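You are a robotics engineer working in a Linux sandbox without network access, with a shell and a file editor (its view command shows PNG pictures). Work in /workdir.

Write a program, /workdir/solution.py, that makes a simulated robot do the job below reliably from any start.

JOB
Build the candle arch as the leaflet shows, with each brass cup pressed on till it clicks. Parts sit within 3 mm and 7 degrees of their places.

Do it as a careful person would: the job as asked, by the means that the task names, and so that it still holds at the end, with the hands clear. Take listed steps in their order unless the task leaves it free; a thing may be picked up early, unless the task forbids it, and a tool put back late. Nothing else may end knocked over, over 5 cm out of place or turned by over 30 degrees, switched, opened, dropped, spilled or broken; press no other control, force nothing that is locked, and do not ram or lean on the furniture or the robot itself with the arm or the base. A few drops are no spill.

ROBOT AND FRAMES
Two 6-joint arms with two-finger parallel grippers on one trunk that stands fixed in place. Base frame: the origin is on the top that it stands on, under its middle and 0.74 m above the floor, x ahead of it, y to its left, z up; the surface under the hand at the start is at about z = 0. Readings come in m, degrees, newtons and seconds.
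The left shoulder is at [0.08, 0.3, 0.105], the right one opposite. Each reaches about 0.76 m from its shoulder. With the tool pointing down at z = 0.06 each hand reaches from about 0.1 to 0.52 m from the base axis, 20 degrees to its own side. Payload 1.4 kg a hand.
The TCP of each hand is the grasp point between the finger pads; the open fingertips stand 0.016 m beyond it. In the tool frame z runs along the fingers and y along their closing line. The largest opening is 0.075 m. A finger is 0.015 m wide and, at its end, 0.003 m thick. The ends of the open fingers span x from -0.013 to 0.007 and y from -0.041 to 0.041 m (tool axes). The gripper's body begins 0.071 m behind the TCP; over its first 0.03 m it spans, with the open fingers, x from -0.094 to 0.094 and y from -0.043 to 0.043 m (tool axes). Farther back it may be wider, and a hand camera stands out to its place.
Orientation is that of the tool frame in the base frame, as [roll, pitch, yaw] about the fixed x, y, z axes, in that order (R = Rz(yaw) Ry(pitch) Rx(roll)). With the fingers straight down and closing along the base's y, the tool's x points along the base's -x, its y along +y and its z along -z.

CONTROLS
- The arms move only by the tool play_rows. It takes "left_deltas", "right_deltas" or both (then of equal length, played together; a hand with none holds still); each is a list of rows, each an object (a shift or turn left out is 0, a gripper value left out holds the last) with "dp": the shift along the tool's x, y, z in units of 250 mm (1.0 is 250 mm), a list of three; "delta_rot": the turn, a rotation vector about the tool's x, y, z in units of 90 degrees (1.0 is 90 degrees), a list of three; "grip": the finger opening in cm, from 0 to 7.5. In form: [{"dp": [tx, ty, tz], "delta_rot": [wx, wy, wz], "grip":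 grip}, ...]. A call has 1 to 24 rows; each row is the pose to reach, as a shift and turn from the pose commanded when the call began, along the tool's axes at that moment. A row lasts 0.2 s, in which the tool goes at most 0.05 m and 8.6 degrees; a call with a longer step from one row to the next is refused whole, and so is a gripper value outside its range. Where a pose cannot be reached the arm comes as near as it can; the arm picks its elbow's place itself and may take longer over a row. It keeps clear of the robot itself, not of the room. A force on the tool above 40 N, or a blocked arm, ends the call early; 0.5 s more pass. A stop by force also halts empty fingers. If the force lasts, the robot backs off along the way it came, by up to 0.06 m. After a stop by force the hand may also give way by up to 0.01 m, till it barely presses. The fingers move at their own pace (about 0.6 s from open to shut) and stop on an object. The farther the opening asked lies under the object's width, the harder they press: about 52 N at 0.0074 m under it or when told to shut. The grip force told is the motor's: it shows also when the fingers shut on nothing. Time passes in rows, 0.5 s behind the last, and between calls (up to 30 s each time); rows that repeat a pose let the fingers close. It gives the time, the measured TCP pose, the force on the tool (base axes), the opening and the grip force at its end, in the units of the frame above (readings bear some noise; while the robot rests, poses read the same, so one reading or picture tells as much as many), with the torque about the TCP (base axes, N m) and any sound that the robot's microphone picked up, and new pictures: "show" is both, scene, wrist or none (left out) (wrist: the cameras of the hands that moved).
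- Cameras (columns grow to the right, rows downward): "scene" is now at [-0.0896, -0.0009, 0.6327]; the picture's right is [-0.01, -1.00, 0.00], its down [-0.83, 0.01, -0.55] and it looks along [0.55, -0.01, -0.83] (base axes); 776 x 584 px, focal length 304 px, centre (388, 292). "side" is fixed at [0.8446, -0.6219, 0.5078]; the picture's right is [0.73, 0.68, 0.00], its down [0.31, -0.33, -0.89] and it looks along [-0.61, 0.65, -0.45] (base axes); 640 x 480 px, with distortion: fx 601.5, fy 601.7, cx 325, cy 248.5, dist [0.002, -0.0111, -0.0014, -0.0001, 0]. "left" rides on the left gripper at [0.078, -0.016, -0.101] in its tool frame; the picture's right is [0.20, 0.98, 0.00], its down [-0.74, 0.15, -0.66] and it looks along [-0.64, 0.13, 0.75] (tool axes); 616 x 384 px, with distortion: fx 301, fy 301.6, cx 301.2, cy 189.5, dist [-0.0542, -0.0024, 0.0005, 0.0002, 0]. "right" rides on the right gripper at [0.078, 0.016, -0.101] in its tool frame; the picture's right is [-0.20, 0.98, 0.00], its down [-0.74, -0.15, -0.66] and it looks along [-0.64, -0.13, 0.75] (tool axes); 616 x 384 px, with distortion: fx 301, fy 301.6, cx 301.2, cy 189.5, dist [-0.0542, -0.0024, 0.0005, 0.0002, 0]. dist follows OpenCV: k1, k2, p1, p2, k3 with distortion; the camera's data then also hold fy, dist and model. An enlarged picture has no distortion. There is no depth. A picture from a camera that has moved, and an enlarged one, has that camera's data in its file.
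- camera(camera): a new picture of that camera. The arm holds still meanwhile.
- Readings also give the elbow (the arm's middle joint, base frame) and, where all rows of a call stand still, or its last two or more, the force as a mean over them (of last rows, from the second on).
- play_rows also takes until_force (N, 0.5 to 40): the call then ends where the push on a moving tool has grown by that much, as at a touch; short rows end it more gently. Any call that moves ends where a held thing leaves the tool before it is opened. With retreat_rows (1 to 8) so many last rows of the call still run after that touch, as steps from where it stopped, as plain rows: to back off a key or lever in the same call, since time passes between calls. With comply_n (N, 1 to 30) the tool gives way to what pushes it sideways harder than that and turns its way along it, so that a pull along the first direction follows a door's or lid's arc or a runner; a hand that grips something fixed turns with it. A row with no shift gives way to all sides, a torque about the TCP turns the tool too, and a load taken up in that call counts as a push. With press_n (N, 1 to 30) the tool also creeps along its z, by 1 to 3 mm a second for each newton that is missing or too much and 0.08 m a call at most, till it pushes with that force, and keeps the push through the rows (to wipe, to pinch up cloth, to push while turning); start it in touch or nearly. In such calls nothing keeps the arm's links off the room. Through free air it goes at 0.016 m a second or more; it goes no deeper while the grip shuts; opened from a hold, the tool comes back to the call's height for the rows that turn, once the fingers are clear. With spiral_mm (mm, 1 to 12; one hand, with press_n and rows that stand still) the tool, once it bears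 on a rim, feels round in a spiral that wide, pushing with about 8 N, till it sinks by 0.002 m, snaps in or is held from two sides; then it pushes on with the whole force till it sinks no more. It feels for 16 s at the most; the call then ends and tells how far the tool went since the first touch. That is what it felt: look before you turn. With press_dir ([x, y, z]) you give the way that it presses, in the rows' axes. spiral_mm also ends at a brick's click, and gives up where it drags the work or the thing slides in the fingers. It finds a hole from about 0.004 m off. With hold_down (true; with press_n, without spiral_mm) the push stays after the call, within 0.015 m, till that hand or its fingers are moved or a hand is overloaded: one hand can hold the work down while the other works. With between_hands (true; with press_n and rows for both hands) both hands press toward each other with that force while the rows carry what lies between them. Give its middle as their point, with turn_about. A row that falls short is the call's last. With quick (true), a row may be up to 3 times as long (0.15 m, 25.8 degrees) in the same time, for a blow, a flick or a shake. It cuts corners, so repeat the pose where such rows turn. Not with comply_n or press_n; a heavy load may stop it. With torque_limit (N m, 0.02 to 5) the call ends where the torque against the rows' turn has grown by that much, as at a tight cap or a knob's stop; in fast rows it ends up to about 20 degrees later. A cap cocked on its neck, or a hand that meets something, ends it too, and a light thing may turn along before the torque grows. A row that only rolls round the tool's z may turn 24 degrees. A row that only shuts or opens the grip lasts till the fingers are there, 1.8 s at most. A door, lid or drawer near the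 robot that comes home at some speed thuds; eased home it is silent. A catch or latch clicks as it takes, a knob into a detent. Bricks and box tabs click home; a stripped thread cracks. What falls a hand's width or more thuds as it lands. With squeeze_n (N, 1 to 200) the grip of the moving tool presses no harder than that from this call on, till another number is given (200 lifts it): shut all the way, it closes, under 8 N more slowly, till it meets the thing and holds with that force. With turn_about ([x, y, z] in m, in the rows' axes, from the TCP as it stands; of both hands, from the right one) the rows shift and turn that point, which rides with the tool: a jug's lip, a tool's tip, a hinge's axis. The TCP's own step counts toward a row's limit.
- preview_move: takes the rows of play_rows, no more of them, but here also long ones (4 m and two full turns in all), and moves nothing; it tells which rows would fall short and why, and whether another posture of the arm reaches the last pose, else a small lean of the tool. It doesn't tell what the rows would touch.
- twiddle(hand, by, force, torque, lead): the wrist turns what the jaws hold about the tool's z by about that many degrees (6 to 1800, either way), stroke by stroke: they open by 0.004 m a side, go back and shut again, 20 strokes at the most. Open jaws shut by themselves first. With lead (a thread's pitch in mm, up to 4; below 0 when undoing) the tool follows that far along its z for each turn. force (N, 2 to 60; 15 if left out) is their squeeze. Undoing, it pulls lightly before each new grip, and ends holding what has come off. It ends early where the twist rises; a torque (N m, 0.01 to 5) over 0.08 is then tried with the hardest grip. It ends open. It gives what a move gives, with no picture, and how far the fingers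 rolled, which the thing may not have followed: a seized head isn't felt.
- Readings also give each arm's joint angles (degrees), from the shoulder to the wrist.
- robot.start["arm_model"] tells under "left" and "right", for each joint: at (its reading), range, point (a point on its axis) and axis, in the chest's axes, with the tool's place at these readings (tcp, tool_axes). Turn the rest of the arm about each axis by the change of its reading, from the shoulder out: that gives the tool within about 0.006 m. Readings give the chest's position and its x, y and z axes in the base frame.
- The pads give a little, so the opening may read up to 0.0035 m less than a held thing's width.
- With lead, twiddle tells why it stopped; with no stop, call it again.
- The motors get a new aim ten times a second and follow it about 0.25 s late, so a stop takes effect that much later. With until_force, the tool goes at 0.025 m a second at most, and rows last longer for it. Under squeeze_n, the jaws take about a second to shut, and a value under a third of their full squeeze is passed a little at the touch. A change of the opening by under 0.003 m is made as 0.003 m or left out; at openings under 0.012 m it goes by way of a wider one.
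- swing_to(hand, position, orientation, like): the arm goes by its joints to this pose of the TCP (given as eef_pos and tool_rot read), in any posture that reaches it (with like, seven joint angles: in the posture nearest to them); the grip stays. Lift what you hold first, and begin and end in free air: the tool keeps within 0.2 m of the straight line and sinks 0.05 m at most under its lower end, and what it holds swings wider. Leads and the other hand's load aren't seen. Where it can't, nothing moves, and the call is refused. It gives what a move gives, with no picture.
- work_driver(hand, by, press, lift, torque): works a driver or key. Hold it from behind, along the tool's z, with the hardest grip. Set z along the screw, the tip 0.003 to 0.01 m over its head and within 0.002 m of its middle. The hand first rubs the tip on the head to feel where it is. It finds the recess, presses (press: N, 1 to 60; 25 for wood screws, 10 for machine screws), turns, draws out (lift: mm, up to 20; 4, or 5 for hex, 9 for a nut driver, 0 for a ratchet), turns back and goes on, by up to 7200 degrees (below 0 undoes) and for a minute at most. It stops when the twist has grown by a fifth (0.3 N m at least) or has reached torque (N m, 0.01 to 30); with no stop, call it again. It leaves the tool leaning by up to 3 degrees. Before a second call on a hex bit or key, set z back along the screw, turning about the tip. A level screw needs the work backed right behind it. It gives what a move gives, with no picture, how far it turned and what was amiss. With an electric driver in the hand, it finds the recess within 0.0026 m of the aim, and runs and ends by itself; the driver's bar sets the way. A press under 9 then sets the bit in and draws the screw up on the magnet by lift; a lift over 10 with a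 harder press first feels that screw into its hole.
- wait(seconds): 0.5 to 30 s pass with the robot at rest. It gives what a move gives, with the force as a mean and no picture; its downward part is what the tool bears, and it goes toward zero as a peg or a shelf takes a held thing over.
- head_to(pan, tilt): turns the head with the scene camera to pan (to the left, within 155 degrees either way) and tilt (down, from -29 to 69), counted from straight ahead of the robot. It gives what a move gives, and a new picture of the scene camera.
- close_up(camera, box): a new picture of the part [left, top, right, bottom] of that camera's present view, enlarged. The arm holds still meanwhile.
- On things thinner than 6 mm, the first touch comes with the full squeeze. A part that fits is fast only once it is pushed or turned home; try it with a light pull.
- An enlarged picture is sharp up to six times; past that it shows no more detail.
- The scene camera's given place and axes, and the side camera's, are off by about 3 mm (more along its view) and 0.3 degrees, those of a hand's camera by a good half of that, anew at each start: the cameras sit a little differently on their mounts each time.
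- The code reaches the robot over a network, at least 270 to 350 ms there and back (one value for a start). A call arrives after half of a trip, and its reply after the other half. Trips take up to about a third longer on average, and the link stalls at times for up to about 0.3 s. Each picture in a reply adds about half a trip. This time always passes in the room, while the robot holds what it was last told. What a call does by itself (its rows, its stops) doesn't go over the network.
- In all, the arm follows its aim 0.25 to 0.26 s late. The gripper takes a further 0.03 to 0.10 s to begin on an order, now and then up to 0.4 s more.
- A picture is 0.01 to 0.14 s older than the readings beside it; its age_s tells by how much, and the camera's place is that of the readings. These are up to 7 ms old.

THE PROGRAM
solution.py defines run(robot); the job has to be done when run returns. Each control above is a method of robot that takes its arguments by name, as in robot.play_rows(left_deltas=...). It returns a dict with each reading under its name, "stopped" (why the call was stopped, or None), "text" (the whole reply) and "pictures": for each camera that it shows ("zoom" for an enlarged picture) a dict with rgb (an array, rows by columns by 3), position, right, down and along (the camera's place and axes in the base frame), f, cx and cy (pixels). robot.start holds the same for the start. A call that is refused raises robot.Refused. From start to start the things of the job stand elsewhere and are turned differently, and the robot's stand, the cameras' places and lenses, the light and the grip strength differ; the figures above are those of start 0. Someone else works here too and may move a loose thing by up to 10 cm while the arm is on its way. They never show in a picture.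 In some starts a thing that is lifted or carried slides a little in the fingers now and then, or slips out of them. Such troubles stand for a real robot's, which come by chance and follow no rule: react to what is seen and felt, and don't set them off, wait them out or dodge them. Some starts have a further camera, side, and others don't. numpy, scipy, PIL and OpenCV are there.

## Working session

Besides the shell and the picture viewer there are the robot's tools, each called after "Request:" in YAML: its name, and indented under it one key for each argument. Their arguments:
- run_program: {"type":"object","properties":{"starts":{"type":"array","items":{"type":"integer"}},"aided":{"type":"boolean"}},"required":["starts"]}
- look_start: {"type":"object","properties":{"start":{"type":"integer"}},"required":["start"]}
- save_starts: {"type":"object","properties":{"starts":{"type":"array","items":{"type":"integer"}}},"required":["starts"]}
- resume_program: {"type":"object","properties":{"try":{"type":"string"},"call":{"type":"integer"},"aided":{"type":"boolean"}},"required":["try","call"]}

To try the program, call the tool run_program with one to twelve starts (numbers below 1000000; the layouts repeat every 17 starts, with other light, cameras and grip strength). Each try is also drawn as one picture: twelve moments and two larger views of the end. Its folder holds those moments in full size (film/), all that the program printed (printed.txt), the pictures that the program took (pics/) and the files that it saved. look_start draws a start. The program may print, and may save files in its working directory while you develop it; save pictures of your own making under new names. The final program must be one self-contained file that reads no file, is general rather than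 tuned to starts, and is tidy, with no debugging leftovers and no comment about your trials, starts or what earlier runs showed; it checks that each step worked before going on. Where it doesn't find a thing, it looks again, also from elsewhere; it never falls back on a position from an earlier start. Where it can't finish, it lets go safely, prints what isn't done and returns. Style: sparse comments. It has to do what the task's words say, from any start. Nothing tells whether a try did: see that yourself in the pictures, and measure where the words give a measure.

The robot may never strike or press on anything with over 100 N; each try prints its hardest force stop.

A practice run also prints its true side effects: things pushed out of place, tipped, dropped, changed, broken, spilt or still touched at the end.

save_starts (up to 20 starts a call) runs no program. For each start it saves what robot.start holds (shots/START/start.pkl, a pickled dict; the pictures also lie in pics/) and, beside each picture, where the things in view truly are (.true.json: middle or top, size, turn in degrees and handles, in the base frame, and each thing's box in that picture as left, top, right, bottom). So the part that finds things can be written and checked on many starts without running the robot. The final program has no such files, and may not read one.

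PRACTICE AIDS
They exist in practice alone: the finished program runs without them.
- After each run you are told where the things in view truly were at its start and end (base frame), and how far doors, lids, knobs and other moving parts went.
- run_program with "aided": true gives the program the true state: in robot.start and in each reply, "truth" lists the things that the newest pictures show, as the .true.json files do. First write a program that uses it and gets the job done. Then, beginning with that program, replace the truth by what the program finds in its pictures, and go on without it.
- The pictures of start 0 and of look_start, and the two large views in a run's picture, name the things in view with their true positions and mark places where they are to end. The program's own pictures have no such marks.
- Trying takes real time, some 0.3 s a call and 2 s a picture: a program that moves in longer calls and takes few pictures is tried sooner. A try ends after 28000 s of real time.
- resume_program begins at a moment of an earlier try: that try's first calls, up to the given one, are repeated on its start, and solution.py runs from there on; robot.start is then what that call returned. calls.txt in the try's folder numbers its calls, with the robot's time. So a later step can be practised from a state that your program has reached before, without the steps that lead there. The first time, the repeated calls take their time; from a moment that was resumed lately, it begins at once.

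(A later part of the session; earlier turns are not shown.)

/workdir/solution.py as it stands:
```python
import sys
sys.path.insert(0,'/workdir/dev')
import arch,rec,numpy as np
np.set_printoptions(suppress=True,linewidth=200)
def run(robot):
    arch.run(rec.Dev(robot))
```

```bash
cd /workdir && cat dev/src/60_world.py dev/src/70_plan.py
```

```text
# ---------------------------------------------------------------- finding things

def ring(length, width, z):
    points = block(0, 0, length, width, z)
    return points[(abs(points[:, 0]) > length / 2 - 1) | (abs(points[:, 1]) > width / 2 - 1)]


def on_leaflet(points):
    return carry(LEAFLET_LEAN @ shift(z=151) @ turn(Y, -90 * DEG), points)


TRAY_LOOKS = [('slate', 1, block(0, 0, 225, 195, 8)), ('wood', .7, ring(265, 235, 4))]
LOOKS = {FOOT: [('green', 1, block(0, 0, 290, 75, 28)), ('wood', 1, ring(345, 130, 12))],
         WOOD_TRAY: TRAY_LOOKS, CANDLE_TRAY: TRAY_LOOKS,
         LEAFLET: [('white', 1, on_leaflet(block(0, 0, 290, 413, 0))), ('white', 1, on_leaflet(ring(296, 419, 0))),
                   ('white', -1, on_leaflet(ring(320, 443, 0)))],
         BASKET: [('white', 1, ring(258, 160, 72)), ('yellow', 1, block(0, 0, 130, 70, 75)), ('white', -.5, ring(290, 192, 72)),
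                  ('wood', -1, ring(258, 160, 72)), ('wood', .5, ring(290, 192, 72)), ('wood', -.5, ring(240, 145, 8))]}
ENDS = {SHORT: 9, MEDIUM: 9, TALL: 9, CANDLE: -3}
NOWHERE = shift(-5000)
SPOTS = np.column_stack(grid(np.arange(-40, 660, 7.), np.arange(-760, 761, 7.), (10, 22, 40, 60)))
GOLD = 'brass', 'wall', 'bore', 'yellow'
ALIKE = {'brass': GOLD, 'yellow': GOLD, 'red': ('red',), 'white': ('white',)}


def locate(view, template, apart):
    """The best place on the table for a template of (colour, weight, points), away from the given things."""
    back = inverse(view.pose)

    def score(where):
        pose = shift(where[:, 0], where[:, 1]) @ turn(Z, where[:, 2])
        to_camera, total = back @ pose, 0
        for colour, weight, points in template:
            uv = view.pixels(carry(to_camera, points))
            total = total + weight * np.where(view.shows(uv), view.looks(colour, uv), .5).mean(1)
        for thing in apart:
            inside = abs(carry(inverse(thing.pose) @ pose, template[0][2])[..., :2]) < thing.shape.solids[0][1][:2]
            total = total - 3 * inside.all(-1).mean(1)
        return total
    seeds = np.column_stack(grid(np.arange(140, 660, 20), np.arange(-840, 841, 20), np.arange(-90, 90, 12) * DEG))
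    (x, y, yaw), value = climb(score, seeds, (9, 9, 5 * DEG))
    return shift(x, y) @ turn(Z, yaw), value


def evidence(view, colour, known):
    """Per pixel: 1 for the colour where no known thing explains it, -2 for another colour in plain sight."""
    drawing = Drawing(view, known)
    explained = drawing.mask(lambda thing, shown: shown in ALIKE[colour] + ('robot', 'other'))
    unsure = drawing.mask(lambda thing, shown: not thing.shape.flat) | (view.maps['white'] > .4)
    image = 3 * ramp(view.maps[colour].astype(np.float32), .1, .7) - 2
    image[unsure] = np.maximum(image[unsure], 0)
    image[cv2.dilate(explained.astype(np.uint8), np.ones((5, 5))) > 0] = 0
    u, v = np.meshgrid(*map(np.arange, view.size), sparse=True)
    x, y = (u - view.centre[0]) / view.f, (v - view.centre[1]) / view.f
    steep = -(x * view.pose[2, 0] + y * view.pose[2, 1] + view.pose[2, 2]) / np.sqrt(1 + x * x + y * y)
    return np.pad(image * ramp(steep, .35, .55), 1)


def weigh(images, points):
    """The evidence of all views for each point."""
    total = 0
    for view, image in images.items():
        u, v = np.moveaxis(np.clip(view.project(points) + 1.5, 0, view.size + 1).astype(int), -1, 0)
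        total = total + image[v, u]
    return total


class World:
    """What is known of the things on the table."""

    def __init__(self, arms):
        self.robot = [Thing(POLE, shift(40) @ turn(Y, -11.7 * DEG))] + [Thing(PLINTH, arm.home) for arm in arms]
        self.fixtures = {shape: Thing(shape, NOWHERE) for shape in LOOKS}
        self.parts = [Thing(shape, shift(x, y, TRAY_TOP), parent=self.fixtures[tray], sunk=tray.height - TRAY_TOP)
                      for tray in STOCK for shape, (x, y) in STOCK[tray]]

    @property
    def things(self):
        return list(self.fixtures.values()) + self.parts

    def obstacles(self, without=None):
        return [thing for thing in self.things + self.robot if thing is not without]

    def forget(self, part):
        self.parts = [other for other in self.parts if other is not part]

    def missing(self):
        return [shape for shape, count in KIT.items() if sum(part.shape is shape for part in self.parts) < count]

    def floor(self, points):
        """The height of the table, tray or foot under each point."""
        height = np.zeros(points.shape[:-1])
        for thing in self.fixtures.values():
            if thing.shape.flat:
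                middle, half, _ = thing.shape.solids[0]
                over = (abs(carry(inverse(thing.pose), points)[..., :2]) < half[:2]).all(-1)
                height[over] = middle[2] + half[2]
        return height

    def resting(self, shape, where):
        """Poses of a part with its middle at (x, y) and turned by (heading, tilt, spin), let down on what is below."""
        x, y, yaw, tilt, spin = where.T
        pose = shift(x, y) @ turn(Z, yaw) @ turn(X, tilt) @ turn(Z, spin) @ shift(z=-shape.height / 2)
        points = carry(pose, shape.points[::1 + len(shape.points) // 130])
        return raised(pose, (self.floor(points) - points[..., 2]).max(-1))

    def sink(self, part):
        """Notes how deep a part stands in a hole."""
        rims = [carry(thing.pose, points).mean(0) - point(part.pose) for thing in self.things
                for colour, points in thing.shape.pieces if colour in ('hole', 'bore')]
        part.sunk = max([0] + [rim[2] for rim in rims if norm(rim[:2]) < 4 and rim[2] < 20 and lean(part.pose) < .2])

    def find_fixtures(self, scene, tiles):
        """Finds the foot, trays, leaflet and basket. What stands in them goes with them."""
        found = []
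        for shape, thing in self.fixtures.items():
            if shape.flat:
                places = [locate(scene, LOOKS[shape], found)[0]]
                if shape is WOOD_TRAY:
                    places.append(locate(scene, LOOKS[shape], found + [Thing(shape, places[0])])[0])
                poses = [thing.pose] + [place @ turn(Z, angle) for place in places for angle in (0, np.pi)]
                tried = [self.try_fixture(thing, pose, tiles) for pose in poses]
                print('fixture', shape.name, np.round([t[1] for t in tried], 2))  #dbg
                pose, score = max(tried, key=lambda entry: entry[1])
            else:
                pose, score = locate(scene, LOOKS[shape], found)
                print('fixture', shape.name, round(score, 2))  #dbg
                pose = pose @ LEAFLET_LEAN if shape is LEAFLET else pose
            thing.put(pose if score > .7 else NOWHERE, wobble(4, 0, 0, 1))
            found.append(thing)

    def try_fixture(self, thing, pose, views):
        thing.put(pose, wobble(6, 0, 0, 2))
        stock = [part for part in self.parts if part.parent is thing]
        fit = Fit(views, [thing] + stock, [thing.error], self.things).refine(6, 3, 1.5)
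        marks = fit.share(thing, colour='hole') + fit.share(thing, colour='beech') + sum(map(fit.share, stock)) / 4
        return thing.pose, marks + fit.share(thing)

    def find_parts(self, views, seats):
        """Adds the missing parts that the views show, loose or in the open seats. Gives the places that want a closer look."""
        doubtful = []
        for colour in ALIKE:
            spots, refusals = np.vstack([SPOTS] + [point(seat.pose, z=seat.depth + 8) for seat in seats]), 0
            while refusals < 4 and (shapes := [shape for shape in self.missing() if shape.colour == colour]):
                images = {view: evidence(view, colour, self.things) for view in views}
                weights = weigh(images, spots)
                if weights.max() < .7:
                    break
                best = spots[weights.argmax()]
                blob = spots[(weights > .5 * weights.max()) & (norm(spots - best) < 50)]
                images = {view: images[view] for view in closest(views, best)}
                guesses = [guess for shape in shapes for guess in self.guesses(images, shape, blob)]
                guesses += [(max(guess[0] for guess in guesses), seat.shape, raised(seat.pose, height), True) for seat in seats
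                            for height in (0, 6) if seat.shape in shapes and norm((point(seat.pose) - best)[:2]) < 40]
                share, part = self.best_guess(images, guesses)
                if share > .45:
                    self.parts.append(part)
                else:
                    spots, refusals = spots[norm((spots - best)[:, :2]) > 40], refusals + 1
                if share < .55 or lean(part.pose) > .15:
                    doubtful.append(part.middle)
        return doubtful

    def guesses(self, images, shape, blob):
        """Poses in which a shape best fills a blob of colour: one for each way to rest, and some leaning."""
        body = [np.vstack([points, (points + np.roll(points, 24, 0)) / 2]) for shown, points in shape.pieces if shown != 'beech']
        body = np.vstack([.93 * points + .07 * points.mean(0) for points in body])
        body = body[np.linspace(0, len(body) - 1, 71).astype(int)]
        area = np.ptp(body, axis=0)[[0, 2]].prod() / 1000
        for low, high in [(rest, rest) for rest in shape.rests] + [(.2, .8), (.6, 1.9)]:
            def poses(where):
                x, y, yaw, tilt, spin, lift = where.T
                where = np.c_[x, y, yaw, np.clip(tilt, low, high), np.round(spin / np.pi * 2) * np.pi / 2]
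                return raised(self.resting(shape, where), np.clip(lift, -6, 8) * (high > low))
            seeds = RANDOM.uniform((-15, -15, 0, low, 0, -4), (15, 15, 2 * np.pi, high, 1, 5), (700, 6))
            seeds[:, :2] += blob[RANDOM.choice(len(blob), 700), :2]
            where, value = climb(lambda where: weigh(images, carry(poses(where), body)).mean(1) * area,
                                 seeds, (5, 5, .4, .25, .2, 3), 7, 150, .7)
            yield value, shape, poses(where[None])[0], low == high

    def best_guess(self, images, guesses):
        """Fits the better guesses to the edges, both ways round, and jogs them while none fits well."""
        tried, best = [], max(guess[0] for guess in guesses)

        def attempt(shape, pose, stable):
            part = Thing(shape, pose, wobble(3, .7, 1, 6) if stable else wobble(4, 3, 10, 10))
            self.sink(part)
            fit = Fit(list(images), [part], [part.error], self.things).refine(5, 3, 2, 1.2, 1)
            share = fit.share() * .75 + fit.share(colour='beech' if shape.colour == 'red' else None) * .25
            points = carry(part.pose, shape.points)
            buried = max(0, (self.floor(points) - points[:, 2]).max() - part.sunk - 1.5)
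            tried.append(((fit.hits() - .3).sum() * (1 if stable else .85) / (1 + (buried / 3) ** 2), share, part))
            tried.sort(key=lambda entry: -entry[0])
            print('    fit', shape.name, part.middle.round(1), round(lean(part.pose) / DEG), round(heading(part.pose, Z) / DEG), round(fit.share(), 2), round(share, 2), round(buried, 1))  #dbg
        for value, shape, pose, stable in guesses:
            if value >= best - .3 * abs(best):
                attempt(shape, pose, stable)
                if lean(pose) > .3 and shape in ENDS:
                    attempt(shape, pose @ shift(z=shape.height + ENDS[shape]) @ turn(X, np.pi), stable)
        for _ in range(24):
            if not .25 < tried[0][1] < .58:
                break
            part = tried[RANDOM.integers(min(4, len(tried)))][2]
            middle = shift(z=part.shape.height / 2)
            jog = RANDOM.normal(size=6) * np.repeat([2, 8 / part.shape.size], 3)
            attempt(part.shape, nudged(part.pose @ middle, jog) @ inverse(middle), False)
        print('   BEST', tried[0][2].shape.name, tried[0][2].middle.round(1), round(lean(tried[0][2].pose) / DEG), [(round(t[1], 2), round(t[0], 1), round(lean(t[2].pose) / DEG)) for t in tried[:4]], len(tried))  #dbg
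        return tried[0][1:]


def closest(views, at, count=6):
    """The views that show a place largest and from well above."""
    showing = [view for view in views if view.shows(view.project([at]), 10)[0]]
    return sorted(showing, key=lambda view: norm(point(view.pose) - at) ** 2 / (view.pose[2, 3] - at[2]) / view.f)[:count]


def calibrate(arm, views, marks, others):
    """Finds how the arm's readings are off, from its views of known things."""
    seen = []
    for view in views:
        posture = view.parent
        posture.zero = Unknown(*np.array([1, 1, 1, 3, 2, 4]) * DEG)
        fit = Fit([view], marks, [posture.zero], others).search(14, 7, 3)
        if fit.refine(5, 3, 2, 1.2).share() > .45:
            spread = fit.doubt(view) + np.diag([1, 1, 1, 2e-5, 2e-5, 2e-5])
            seen.append((view, view.pose, np.linalg.inv(np.linalg.cholesky(spread))))
        posture.zero = arm.zero
    fit, misses = Fit([], [], [arm.zero, arm.stand.error, arm.mount]), np.zeros(len(seen))
    for _ in range(8 if seen else 0):
        weights = [white / (1 + miss / 4) for (_, _, white), miss in zip(seen, misses)]
        slope = np.vstack([weight @ fit.basis(view) for (view, _, _), weight in zip(seen, weights)])
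        miss = np.hstack([weight @ offset(view.pose, pose) for (view, pose, _), weight in zip(seen, weights)])
        fit.step(np.linalg.solve(slope.T @ slope + np.eye(len(fit.free)), slope.T @ miss - fit.value()))
        misses = [norm(white @ offset(view.pose, pose)) for view, pose, white in seen]
    print('calibrate', arm.hand, len(views), np.round(misses, 1), (arm.zero.value / DEG).round(1), arm.stand.error.value[:3].round(1))  #dbg
    return [view for (view, _, _), miss in zip(seen, misses) if miss < 7]
# ---------------------------------------------------------------- planning

LIFT, SPARE, RELAY = 42, 12, 12


class Grasps:
    """The ways to hold a shape: poses of the tool in the part's frame, each for any of the shape's spins."""

    def __init__(self, shape, arm):
        choice, tilt, depth = grid(range(len(shape.grips)), np.arange(-172.5, 181, 7.5) * DEG, (10, 13))
        height, width, spin = np.array(shape.grips, float)[choice].T
        pinch = shift(z=height) @ turn(Z, spin * DEG)
        tool = pinch @ turn(Y, -tilt) @ DOWN @ shift(1, 0, -depth)
        part = [Thing(shape, np.eye(4))]
        balls = carry_balls(tool, arm.hand_balls(width + SPARE))
        fits = (clearance(balls, part) > 1.5) & (clearance(balls[:, 2 * len(FINGER_BALLS):], part) > 8)
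        self.shape, self.pinch, self.tool, self.width = shape, pinch[fits], tool[fits], width[fits]
        self.cost = (.5 * choice + .5 * (depth > 10) + (np.sin(tilt) / .6) ** 2)[fits]
        self.back = np.maximum(35, shape.height - height + 24)[fits]

    def table(self, arm, pose, things):
        """For each grasp of the part at this pose: its cost, and the tool's pose at the best spin."""
        tools = pose @ self.shape.spins @ self.tool[:, None]
        costs = np.full(tools.shape[:2], np.inf)
        g, s = np.nonzero(tools[..., 2, 2] < -.3)
        keep = arm.margin(arm.angles(tools[g, s])) > 1.5
        g, s = g[keep], s[keep]
        tool, back = tools[g, s], self.back[g]
        q = arm.angles(np.array([tool, tool @ shift(z=-back / 2), tool @ shift(z=-back), raised(tool, LIFT / 2), raised(tool, LIFT)]))
        margin = arm.margin(q).min(0)
        keep = margin > 1
        if keep.any():
            g, s, q, margin, tool = g[keep], s[keep], q[:, keep], margin[keep], tool[keep]
            room = np.minimum(arm.room(q[:3], arm.hand_balls(self.width[g] + SPARE), things).min(0),
                              arm.room(q[3:], arm.hand_balls(self.width[g]), things).min(0))
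            cost = 6 / margin + .6 * (q[0, :, 4] ** 2 + q[0, :, 5] ** 2 / 2) + (tool[:, 2, 1] / .3) ** 2
            cost += (np.maximum(0, -42 - q[..., 2].min(0) / DEG) / 9) ** 2
            costs[g, s] = np.where(room > 0, cost + (np.maximum(0, 9 - room) / 2) ** 2, np.inf)
        return costs.min(1) + self.cost / 2, tools[np.arange(len(tools)), costs.argmin(1)]


class Planner:
    """Finds how to bring a part to a pose, if need be by putting it down and gripping anew. With no pose, any free spot will do."""

    def __init__(self, world, arms, shape, goal):
        self.world, self.arms, self.grasps = world, arms, Grasps(shape, arms[0])
        self.seat, self.stops, self.rests = None if goal is None else self.tables(goal), [], list(shape.rests)
        if goal is None:
            self.widen()

    def tables(self, pose, part=None):
        return [self.grasps.table(arm, pose, self.world.obstacles(part)) for arm in self.arms]

    def free_spots(self):
        spots = np.column_stack(grid(np.arange(150, 480, 20.), np.arange(-440, 441, 20.), [20], [0]))
        room = clearance(spots[:, None], self.world.obstacles(), 75) - abs(spots[:, 1]) / 25
        chosen = []
        for k in np.argsort(-room):
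            if room[k] > 25 and len(chosen) < 10 and all(norm(spots[k] - spot) > 70 for spot in chosen):
                chosen.append(spots[k])
        return chosen

    def widen(self):
        """Adds the places where the part could be put down in one more way."""
        shape, tilt = self.grasps.shape, self.rests.pop(0)
        yaws = np.arange(8 if tilt else 4 if len(shape.spins) == 2 else 1) * 45 * DEG
        for x, y, _, _ in self.free_spots():
            for pose in self.world.resting(shape, np.array([(x, y, yaw, tilt, 0) for yaw in yaws])):
                self.stops.append(self.tables(pose))

    def onward(self):
        """For each arm and grasp: what is left to pay, and the stop to go to next, or -1 for the goal."""
        stops = np.array([[cost for cost, _ in tables] for tables in self.stops]).reshape(-1, 2, len(self.grasps.cost))
        if self.seat is None:
            return stops.min(0), stops.argmin(0)
        left = direct = np.array([cost for cost, _ in self.seat])
        for _ in range(3):
            options = np.concatenate([[direct], stops + (stops + left).min((1, 2), keepdims=True) + RELAY])
            left = options.min(0)
        return left, options.argmin(0) - 1

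    def best(self, first):
        """The cheapest way on, given the cost of starting with each (part, arm, grasp)."""
        while True:
            left, stop = self.onward()
            total = first + left
            if not self.rests or total.min() < (4 if self.stops else 1.5) * RELAY:
                break
            self.widen()
        if not np.isfinite(total.min()):
            raise Trouble(f'there is no way to bring a {self.grasps.shape.name} to its place')
        part, a, g = np.unravel_index(total.argmin(), total.shape)
        print('plan', self.arms[a].hand, g, 'cost', total.min().round(1), 'relay' if stop[a, g] >= 0 else 'direct')  #dbg
        tables = self.stops[stop[a, g]] if stop[a, g] >= 0 else self.seat
        return part, a, g, stop[a, g] >= 0, tables[a][1][g]


def hoisted(q, angle):
    """The arm drawn up about its shoulder."""
    q = q - (0, angle, 0, 0, 0, 0)
    q[3] = max(q[3], min(q[3] + angle, 80 * DEG))
    return q


def overhead(q):
    return np.array([q[0], -10 * DEG, 0, 75 * DEG, 0, 0])


def legs(*corners):
    return np.vstack([np.linspace(a, b, count) for a, b, count in zip(corners, corners[1:], (10, 36, 10))])


def travel(arm, goal, things, anyway=False):
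    """Takes the arm to the joint angles over all things, slowly where it is near them."""
    arm.rebase()
    balls = arm.hand_balls(arm.gap)
    if arm.load:
        balls = np.vstack([balls, carry_balls(arm.in_hand, arm.load.shape.balls)])
    ups, downs = ([hoisted(q, angle * DEG) for angle in (0, 6, 13, 22, 35)] + [overhead(q)] for q in (arm.goal, goal))
    paths = np.array([legs(arm.goal, up, down, goal) for up in ups for down in downs])
    room, tools = arm.room(paths, balls, things), arm.frames(paths)[-1]
    at, low = tools[..., :3, 3], carry(tools, balls[:, :3])[..., 2].min(-1)
    away = [at - at[:, :1], at - at[:, -1:]]
    wanted = np.minimum(30, np.minimum(room[:, :1] + norm(away[0]) / 5, room[:, -1:] + norm(away[1]) / 5))
    height = np.minimum(125, np.minimum(low[:, :1] + norm(away[0][..., :2]), low[:, -1:] + norm(away[1][..., :2])))
    cost = (wanted - room).max(1) + (height - low).max(1) / 8 + abs(np.diff(paths, axis=1)).sum((1, 2))
    cost += 100 * (arm.margin(paths).min(1) < min(0, arm.margin(arm.goal), arm.margin(goal)) - .1)
    k = cost.argmin()
    print('    travel', arm.hand, k, room[k, [0, -1]].round(), room[k].min().round(), cost[k].round(1))  #dbg
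    if room[k].min() < min(3, room[k, 0], room[k, -1]) - 3 and not anyway:
        raise Trouble(f'the {arm.hand} arm finds no free way')
    arm.play(arm.paced(paths[k], np.clip(1.1 * room[k, 1:], 12, 40)))
```

```bash
cd /workdir && cat dev/src/80_job.py dev/rec.py dev/build.py
```

```text
# ---------------------------------------------------------------- the job

class Seat:
    """Where a part belongs: `depth` mm deep in the foot, or in the part of the seat below."""

    def __init__(self, shape, place, depth, below):
        self.shape, self.place, self.depth, self.below, self.part = shape, place, depth, below, None

    @property
    def owner(self):
        return self.below.part if isinstance(self.below, Seat) else self.below

    @property
    def pose(self):
        return self.owner.pose @ self.place


def seats_on(foot):
    """The seats in the leaflet's order."""
    shapes = STAR, HEART, HEART, SHORT, SHORT, MEDIUM, MEDIUM, TALL
    wood = [Seat(shape, shift(x, y, FOOT_TOP - 16), 16, foot) for shape, (x, y) in zip(shapes, SLOTS + HOLES)]
    cups = [Seat(CUP, shift(z=seat.shape.height - 7), 7, seat) for seat in wood[3:]]
    return wood + cups + [Seat(CANDLE, shift(z=10.5), 16.5, seat) for seat in cups]


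def viewpoints(arm, target, wishes, things):
    """Joint angles for looking at the target from above all parts, near each wish of (bearing, tilt, roll)."""
    bearing, tilt, roll, distance = grid(range(-100, 101, 10), range(-20, 46, 8), range(-40, 41, 10), range(200, 420, 25))
    x, y, _ = target - point(arm.home)
    sight = point(arm.eye) + distance[:, None] * (arm.eye[:3, :3] @ unit(np.array([0, -.3, 1])))
    tool = shift(*target) @ turn(Z, np.arctan2(y, x) + bearing * DEG) @ turn(Y, -tilt * DEG) @ turn(X, roll * DEG)
    tool = tool @ DOWN @ shift(*-sight.T)
    q, balls = arm.angles(tool), arm.hand_balls(75)
    free = np.flatnonzero((arm.margin(q) > 4) & (carry(tool, balls[:, :3])[..., 2].min(1) > 145))
    free = free[arm.room(q[free], balls, things) > 35] if len(free) else free
    costs = [(bearing - b) ** 2 / 400 + ((tilt - t) ** 2 + (roll - r) ** 2) / 144 + (distance - 230) ** 2 / 1600 for b, t, r in wishes]
    return [q[k] for k in dict.fromkeys(free[cost[free].argmin()] for cost in costs if len(free))]


class Job:
    def __init__(self, robot):
        self.robot = robot
        self.arms = [Arm(robot, 'left', 1), Arm(robot, 'right', -1)]
        self.world = World(self.arms)
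        self.foot = self.world.fixtures[FOOT]
        self.seats = seats_on(self.foot)
        self.head = wobble(3.5, 5, .35, .35)

    def loose(self):
        seated = [seat.part for seat in self.seats]
        return [part for part in self.world.parts if part not in seated]

    def go(self, arm, q):
        for other in self.arms:
            if other is not arm:
                self.park(other)
        travel(arm, q, self.world.obstacles())

    def park(self, arm):
        if abs(arm.read - arm.parked).max() > 12 * DEG:
            travel(arm, arm.parked, self.world.obstacles(), anyway=True)

    # ------------------------------------------------------------ looking

    def scan(self):
        """The head camera's view of the table, and enlarged parts of it."""
        for arm in self.arms:
            self.park(arm)
        cover = self.world.robot + [Thing(UPPER_ARM, arm.frames(arm.read)[1]) for arm in self.arms]
        picture = self.robot.head_to(pan=0, tilt=57)['pictures']['scene']
        scene, tiles = View(picture, camera_pose(picture), self.head, cover=cover), []
        half = .38 * scene.f * scene.size / scene.size[0]
        for middle in np.clip(scene.project([(270, y, 20) for y in (400, 0, -400)]), half, scene.size - half):
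            picture = self.robot.close_up(camera='scene', box=np.r_[middle - half, middle + half].astype(int).tolist())['pictures']['zoom']
            tiles.append(View(picture, camera_pose(picture), self.head, cover=cover))
        return scene, tiles

    def hand_views(self, arm, target, wishes):
        views = []
        for q in viewpoints(arm, target, wishes, self.world.obstacles()):
            arm.opening = 75
            self.go(arm, q)
            views.append(arm.look())
        return views

    def survey(self):
        """Finds all things and how each arm's readings are off."""
        world = self.world
        for arm in self.arms:
            arm.play(arm.paced(legs(arm.goal, overhead(arm.goal), arm.parked, arm.parked)))
        scene, views = self.scan()
        world.find_fixtures(scene, views)
        marks = [thing for thing in world.fixtures.values() if thing.shape.flat]
        unknowns = [self.head] + [thing.error for thing in marks]
        Fit(views, marks + world.parts, unknowns, world.things).refine(2, 1)
        fingers = []
        for arm in self.arms:
            tray = min(marks[1:], key=lambda thing: norm(thing.middle - point(arm.home)))
            side = arm.side
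            seen = self.hand_views(arm, tray.middle, [(70 * side, 5, 0), (0, 0, 0), (-70 * side, 5, 0)])
            seen += self.hand_views(arm, self.foot.middle, [(-70 * side, 5, -20), (0, 30, 0), (20, 0, 25), (75 * side, 5, 0)])
            for view in calibrate(arm, seen, marks + world.parts, world.things):
                views.append(view)
                unknowns += view.unknowns
                fingers += view.cover[:2]
        fit = Fit(views, marks + world.parts + fingers, unknowns, world.things).refine(3, 2, 1.2, .8)
        print('stock', np.round([fit.share(part) for part in world.parts], 2))  #dbg
        world.parts = [part for part in world.parts if not fit.denies(part)]
        self.search(views + [scene], sure=True)

    def review(self):
        """Checks that all things are where they are thought to be, and finds those that are not."""
        world = self.world
        scene, tiles = self.scan()
        world.find_fixtures(scene, tiles)
        for part in list(world.parts):
            if not part.parent:
                part.expect(wobble(1.5, 0, 0, 2))
            fit = Fit(tiles, [part], [part.error], world.things).refine(2.5, 1.5)
            print('review', part.shape.name, part.middle.round(), round(fit.share(), 2), len(fit.hits()))  #dbg
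            if fit.denies(part):
                world.forget(part)
        for seat in self.seats:
            if seat.part not in world.parts or seat.owner is None:
                world.forget(seat.part)
                seat.part = None
        if hasattr(self.robot, 'snap'): self.robot.snap(tiles[1], fit)  #dbg
        self.search(tiles + [scene], sure=False)

    def search(self, views, sure):
        """Finds the missing parts, looking closer at doubtful ones, and all over the table if need be."""
        world, sweep = self.world, [np.array([x, y, 15.]) for y in (-480, -240, 0, 240, 480) for x in (150, 420)]
        known, seats = list(world.parts), [seat for seat in self.seats if seat.owner and not seat.part]
        looked = []
        for _ in range(4):
            doubtful = world.find_parts(views, seats)
            doubtful += [part.middle for part in world.parts if part not in known and not sure]
            targets = [at for k, at in enumerate(doubtful) if all(norm(at - other) > 30 for other in looked + doubtful[:k])]
            wishes = [(-45, 0, 0), (45, 0, 0)]
            if not targets and world.missing():
                targets, sweep, wishes = sweep, [], [(0, 0, 0)]
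            print('search: missing', [shape.name for shape in world.missing()], 'looks at', np.round(targets).tolist())  #dbg
            if not targets:
                return
            for at in sorted(targets, key=lambda at: at[1]):
                views = views + self.hand_views(self.arms[int(at[1] < 0)], at, wishes)
            looked += targets if len(wishes) > 1 else []
            world.parts = [part for part in world.parts if part in known or all(norm(part.middle - at) > 30 for at in targets)]
        world.find_parts(views, seats)

    def align(self, arm, things, unknowns, at, view=None):
        """Takes a picture and fits the things to it, helped by what stands around the place."""
        view = view or arm.look()
        near = [thing for thing in self.world.things if thing.shape.colour != 'other' and norm(thing.middle - at) < 120 + thing.shape.size]
        for thing in near:
            if thing not in things and not thing.parent:
                thing.expect(wobble(1.5, 0, 0, .4))
                unknowns = unknowns + [thing.error]
        fit = Fit([view], near + things, unknowns + [arm.posture.error], self.world.things).refine(4, 2.5, 1.5, 1, .7)
        if hasattr(self.robot, 'snap'): self.robot.snap(view, fit)  #dbg
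        return fit

    def check_hold(self, arm, things, unknowns, at):
        """Sees how the part sits in the fingers, also after it has slid."""
        load, view = arm.load, arm.look()
        arm.hold.expect(Unknown(1, .5, 2, .7 * DEG, 2 * DEG, .7 * DEG * (len(load.shape.spins) == 2)))
        tight = Fit([view], [load], [arm.hold.error], self.world.things).refine(4, 2.5, 1.5, 1)
        pose, error = arm.hold.base, arm.hold.error
        arm.hold.put(pose, Unknown(2.5, .5, 7, .7 * DEG, 9 * DEG, 0), arm.hold.parent)
        wide = Fit([view], [load], [arm.hold.error], self.world.things).search(5, 2.5).refine(3, 2, 1.5, 1)
        print('  hold tight', round(tight.share(), 2), tight.hits().sum().round(), (error.value / (1, 1, 1, DEG, DEG, DEG)).round(1), 'wide', round(wide.share(), 2), wide.hits().sum().round(), (arm.hold.error.value / (1, 1, 1, DEG, DEG, DEG)).round(1))  #dbg
        if wide.share() < tight.share() + .06:
            arm.hold.put(pose, error, arm.hold.parent)
        fit = self.align(arm, things + [load], unknowns + [arm.hold.error], at, view)
        return fit

    # ------------------------------------------------------------ handling

    def pick(self, arm, part, grasps, g, tool):
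        grasp, back, name = inverse(part.pose) @ tool, shift(z=-grasps.back[g]), part.shape.name
        arm.opening = grasps.width[g] + SPARE
        self.go(arm, arm.angles(tool @ back))
        if not part.parent:
            part.expect(wobble(2, .5, 1, 4 * (lean(part.pose) > .15)))
        before = part.middle  #dbg
        fit = self.align(arm, [part], [part.error], part.middle)
        print('pick', part.shape.name, part.middle.round(1), 'moved', (part.middle - before).round(1), 'share', round(fit.share(part), 2), len(fit.hits(part)), 'q', (arm.read / DEG).round())  #dbg
        self.world.forget(part)
        if fit.denies(part):
            raise Trouble(f'the {name} is not where it was')
        tool = part.pose @ grasp
        arm.settle(tool @ back, 1.5)
        if arm.glide(tool @ shift(z=-6), pace=5, until_force=10):
            raise Trouble(f'the fingers met something on the way to the {name}')
        arm.settle(tool, 1.2)
        miss = point(inverse(arm.tool) @ tool) * (1, 0, 1)
        arm.grip(0)
        print('  gap', round(arm.gap, 1), 'miss', miss.round(1), 'force', arm.force)  #dbg
        if abs(arm.gap + 1.6 - grasps.width[g]) > 2.5:
            raise Trouble(f'the fingers missed the {name}')
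        pinch = Body(shift(*miss) @ inverse(grasps.tool[g]) @ grasps.pinch[g], parent=arm.posture)
        arm.hold, arm.grasp, arm.width = Body(np.eye(4), parent=pinch), g, grasps.width[g]
        arm.load = Thing(part.shape, inverse(grasps.pinch[g]), parent=arm.hold)
        arm.glide(raised(tool, LIFT))

    def release(self, arm, grasps):
        """Opens the fingers and draws them back. Gives the part as it was left."""
        part, tool = Thing(arm.load.shape, arm.tool @ arm.in_hand), arm.tool
        arm.load = None
        self.world.parts.append(part)
        arm.grip(arm.width + SPARE)
        arm.rebase()
        arm.glide(tool @ shift(z=-grasps.back[arm.grasp]))
        return part

    def push_home(self, arm, seat):
        """Lowers the held part into its seat and presses it. Tells whether it is home."""
        def height():
            return point(inverse(seat.pose) @ arm.tool @ arm.in_hand)[2]
        arm.clicked = False
        free = arm.force  #dbg
        touched = arm.glide(raised(arm.tool, -height() - 5), pace=2.5, until_force=7)
        print('  down', touched, point(inverse(seat.pose) @ arm.tool @ arm.in_hand).round(1), (arm.force - free).round(1))  #dbg
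        if height() > seat.depth - 2.5 and not arm.clicked:
            return False
        for forces in [range(15, 56, 8)] if seat.shape is CUP else [[15], [25, 35]]:
            for force in forces:
                if not arm.clicked and abs(arm.force[2]) < 33:
                    arm.press(np.array([0, 0, -force]))
                    print('  press', force, point(inverse(seat.pose) @ arm.tool @ arm.in_hand).round(1), (arm.force - free).round(1))  #dbg
            arm.press(np.zeros(3))
            print('  eased', point(inverse(seat.pose) @ arm.tool @ arm.in_hand).round(1), (arm.force - free).round(1))  #dbg
            if height() < 2:
                break
        return arm.clicked if seat.shape is CUP else height() < 4

    def insert(self, arm, seat, grasps, tool):
        spin, name = inverse(seat.pose) @ tool @ inverse(grasps.tool[arm.grasp]), seat.shape.name

        def over(height):
            return seat.pose @ shift(z=height) @ spin @ inverse(arm.in_hand)
        self.go(arm, arm.angles(over(LIFT)))
        for attempt in range(5):
            self.foot.expect(wobble(1.5, 0, 0, .4))
            fit = self.check_hold(arm, [self.foot, seat.owner], seat.owner.unknowns, point(seat.pose))
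            print('insert', name, 'share', round(fit.share(arm.load), 2), round(fit.share(seat.owner), 2), round(fit.share(self.foot), 2), 'hold', (arm.hold.error.value / (1, 1, 1, DEG, DEG, DEG)).round(1), 'foot', self.foot.error.value[:2].round(1), 'owner', (seat.owner.error.value[3:5] / DEG).round(1), 'q', (arm.read / DEG).round())  #dbg
            if fit.denies(seat.owner) or fit.denies(self.foot):
                raise Trouble(f'the {seat.owner.shape.name} is not where it was')
            arm.settle(over(seat.depth + 4), .7)
            print('  above', point(inverse(seat.pose) @ arm.tool @ arm.in_hand).round(1))  #dbg
            if self.push_home(arm, seat):
                break
            arm.rebase()
            arm.glide(raised(arm.tool, over(LIFT - 4)[2, 3] - arm.tool[2, 3]))
        else:
            raise Trouble(f'the {name} does not go in')
        part = self.release(arm, grasps)
        part.put(seat.place @ spin, Unknown(.3, .3, 3, 1.5 * DEG, 1.5 * DEG, 0), seat.owner)
        part.sunk = seat.depth * (seat.shape is not CUP)
        self.foot.expect(wobble(1.5, 0, 0, .4))
        fit = self.align(arm, [part, self.foot], part.unknowns, part.middle)
        print('  left', round(fit.share(part), 2), round(fit.share(part, colour='beech'), 2), (part.error.value / (1, 1, 1, DEG, DEG, DEG)).round(1), 'foot', self.foot.error.value[:2].round(1))  #dbg
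        if fit.denies(part) or part.error.value[2] > 3.5 and seat.shape is not CUP:
            self.world.forget(part)
            raise Trouble(f'the {name} does not sit right')
        part.put(seat.place @ spin, Unknown(.3, .3, .3, 1.2 * DEG, 1.2 * DEG, 0), seat.owner)
        seat.part = part

    def put_down(self, arm, grasps, tool):
        pose = tool @ inverse(grasps.tool[arm.grasp])
        self.go(arm, arm.angles(raised(pose, LIFT) @ inverse(arm.in_hand)))
        self.check_hold(arm, [], [], point(pose))
        tool = pose @ inverse(arm.in_hand)
        arm.settle(raised(tool, 7), 1.5)
        arm.glide(raised(tool, -7), pace=2, until_force=4)
        print('put down', (offset(pose, arm.tool @ arm.in_hand) / (1, 1, 1, DEG, DEG, DEG)).round(1), point(pose).round(), round(lean(pose) / DEG), arm.force)  #dbg
        part = self.release(arm, grasps)
        part.put(pose)
        return part

    def move(self, parts, seat=None):
        """Brings the handiest of the parts into the seat, or else to a free spot."""
        planner = Planner(self.world, self.arms, parts[0].shape, seat and seat.pose)
        for _ in range(4):
            picks = [planner.tables(part.pose, part) for part in parts]
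            k, a, g, stop, tool = planner.best(np.array([[cost for cost, _ in tables] for tables in picks]))
            arm = self.arms[a]
            self.pick(arm, parts[k], planner.grasps, g, picks[k][a][1][g])
            if not stop:
                return self.insert(arm, seat, planner.grasps, tool)
            parts = [self.put_down(arm, planner.grasps, tool)]
            if not seat:
                return
        raise Trouble(f'the {seat.shape.name} cannot be gripped as its seat needs')

    def free_hands(self):
        """Puts down what a hand still holds, and lifts the hands clear."""
        reading = self.robot.wait(seconds=1)
        for a, arm in enumerate(self.arms):
            arm.reading = reading
            arm.rebase()
            if arm.load and arm.gap < arm.width - 6:
                arm.load = None
            if not arm.load:
                arm.grip(min(75, max(arm.opening, arm.gap + SPARE * (arm.opening == 0))))
            if arm.tool[2, 3] < 200 and arm.margin(arm.angles(raised(arm.tool, 30))) > 0:
                arm.glide(raised(arm.tool, 30))
            if arm.load:
                planner = Planner(self.world, self.arms, arm.load.shape, None)
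                first = np.full((1, 2, len(planner.grasps.cost)), np.inf)
                first[0, a, arm.grasp] = 0
                self.put_down(arm, planner.grasps, planner.best(first)[-1])

    def assemble(self):
        for seat in self.seats:
            if seat.part:
                continue
            for part in self.loose():
                if (abs(point(inverse(self.foot.pose), *part.middle)[:2]) < FOOT.solids[0][1][:2]).all():
                    self.move([part])
            parts = [part for part in self.loose() if part.shape is seat.shape]
            if not parts:
                raise Trouble(f'a {seat.shape.name} cannot be found')
            self.move(parts, seat)

    def build(self):
        self.survey()
        failed = False
        for _ in range(12):
            try:
                if failed:
                    self.free_hands()
                    self.review()
                self.assemble()
                self.review()
                if all(seat.part for seat in self.seats):
                    return print('The candle arch is built.')
            except Trouble as trouble:
                print(f'Trying again, since {trouble}.')
                failed = True
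        print('Not done:', ', '.join(seat.shape.name for seat in self.seats if not seat.part))


def run(robot):
    Job(robot).build()
import pickle,cv2,numpy as np,time
def pack(r):
    r=dict(r);P={}
    for k,p in r.get('pictures',{}).items():
        p=dict(p);p['rgb']=cv2.imencode('.png',p['rgb'],[cv2.IMWRITE_PNG_COMPRESSION,1])[1];P[k]=p
    r['pictures']=P;return r
def unpack(r):
    r=dict(r);r['pictures']={k:dict(p,rgb=cv2.imdecode(p['rgb'],1)) for k,p in r['pictures'].items()};return r
class Rec:
    def __init__(s,robot):
        s._r=robot;s.start=robot.start;s.Refused=robot.Refused;s.f=open('log.pkl','wb');s.tag='';s.n=0
        s.put('start',{},robot.start)
    def put(s,n,kw,r): pickle.dump((n,kw,pack(r) if isinstance(r,dict) else r,s.tag),s.f);s.f.flush()
    def __getattr__(s,n):
        def call(**kw):
            s.n+=1
            try: r=getattr(s._r,n)(**kw)
            except s.Refused as e:
                s.put(n,kw,str(e));raise
            s.put(n,kw,r);return r
        return call
def load(path,raw=False):
    L=[];f=open(path if path.endswith('.pkl') else path+'/log.pkl','rb')
    while True:
        try: n,kw,r,t=pickle.load(f)
        except (EOFError,pickle.UnpicklingError): return L
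        L.append((n,kw,unpack(r) if isinstance(r,dict) and not raw else r,t))
class Dev(Rec):
    k=0
    def snap(s,view,fit):
        from tools import overlay
        s.k+=1
        im=overlay(view,fit.scene,2);cv2.imwrite(f'fit{s.k:03d}_c{s.n}.jpg',im,[cv2.IMWRITE_JPEG_QUALITY,90]);print(f'    [fit{s.k:03d} call {s.n}]')
import glob,sys
src='\n\n'.join(open(f).read().rstrip('\n')+'\n' for f in sorted(glob.glob('/workdir/dev/src/*.py')))
open('/workdir/dev/arch.py','w').write(src)
if 'final' in sys.argv:
    src=''.join(l for l in src.splitlines(True) if '#dbg' not in l)
    open('/workdir/solution.py','w').write(src)
print(src.count('\n'),'lines')
```

```bash
cd /workdir && sed -i '/linear_sum_assignment/d' dev/src/10_base.py && python3 dev/build.py && cat dev/tools.py && cat dev/steps.py && nproc && free -g
```

```text
1479 lines
import sys,glob,time;sys.path.insert(0,'/workdir/dev')
import numpy as np,cv2,json
import arch as A
from arch import *
from rec import load
from mv import montage
np.set_printoptions(precision=2,suppress=True,linewidth=190)
K6=np.array([1,1,1,DEG,DEG,DEG])
NAMES={'candle arch foot':FOOT,'short column':SHORT,'medium column':MEDIUM,'tall column':TALL,'wooden heart':HEART,'wooden star':STAR,'arch candle':CANDLE,'brass candle cup':CUP}
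def truths(L):
    T={}
    for n,k,r,t in L:
        if isinstance(r,dict):
            for x in r.get('truth',[]): T[x['name'],tuple(x['centre'])]=x
    return list(T.values())
def overlay(view,things,scale=1):
    d=Drawing(view,things);im=view.rgb[...,::-1].copy()
    if scale!=1: im=cv2.resize(im,None,fx=scale,fy=scale,interpolation=cv2.INTER_CUBIC)
    key={};lab=np.array([key.setdefault((id(p[1]),p[2]),len(key)) for p in d.pieces]+[-1])
    idx=np.full(im.shape[:2],-1,np.int16)
    for k,p in enumerate(d.pieces): cv2.fillConvexPoly(idx,(((p[4]+.5)*scale-.5)*16).astype(np.int32),k,shift=4)
    lab=lab[idx];e=(lab!=np.roll(lab,-1,0))|(lab!=np.roll(lab,-1,1));im[e]=(255,255,0);return im
import copyreg
SHAPES={s.name:s for s in [FOOT,WOOD_TRAY,CANDLE_TRAY,LEAFLET,BASKET,POLE,PLINTH,UPPER_ARM,PALM,*KIT]}
SHAPES.update({f'finger{k}':v for k,v in FINGERS.items()})
def get_shape(n): return SHAPES[n]
copyreg.pickle(Shape,lambda s:(get_shape,([k for k,v in SHAPES.items() if v is s][0],)))
def crops(views,things,at,size=45,px=200,plain=False):
    out=[]
    for v in views:
        u=v.project([at])[0];r=size*v.f/norm(point(v.pose)-at);k=px/(2*r)
        M=np.array([[k,0,px/2-k*u[0]],[0,k,px/2-k*u[1]]])
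        im=cv2.warpAffine(v.rgb[...,::-1],M,(px,px),flags=cv2.INTER_CUBIC)
        if not plain:
            d=Drawing(v,things);key={};lab=np.array([key.setdefault((id(p[1]),p[2]),len(key)) for p in d.pieces]+[-1]);idx=np.full((px,px),-1,np.int16)
            for j,p in enumerate(d.pieces): cv2.fillConvexPoly(idx,((p[4]*k+M[:,2])*16).clip(-1e6,1e6).astype(np.int32),j,shift=4)
            lab=lab[idx];im[(lab!=np.roll(lab,-1,0))|(lab!=np.roll(lab,-1,1))]=(255,255,0)
        out.append(im)
    return out
from tools import *
run=sys.argv[1];a,b=int(sys.argv[2]),int(sys.argv[3])
L=load(run,raw=True)
class F:pass
R=F();R.start=L[0][2];arms={h:Arm(R,h,s) for h,s in(('left',1),('right',-1))}
prev=None
for i,(n,k,r,t) in enumerate(L):
    if not isinstance(r,dict): print(i,n,r);continue
    if 'left_eef_pos' not in r: continue
    if n=='play_rows' and a<=i<=b:
        h='left' if 'left_deltas' in k else 'right';arm=arms[h];q0=arm.read;T0=chain(q0)[-1];row=k[h+'_deltas'][-1]
        T1=T0@nudged(np.eye(4),np.r_[np.array(row['dp'])*250,np.array(row['delta_rot'])*90*DEG]);arm.reading=r;q1=arm.read
        print(i,h[0],len(k[h+'_deltas']),'cmd',(solve(T1)-q0)/DEG,'err',(q1-solve(T1))/DEG,'mm',point(T1)-point(T0),point(chain(q1)[-1])-point(T1),r.get('heard',''),r['stopped'] or '')
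    for arm in arms.values(): arm.reading=r
2
               total        used        free      shared  buff/cache   available
Mem:               3           0           3           0           0           3
Swap:              0           0           0
```

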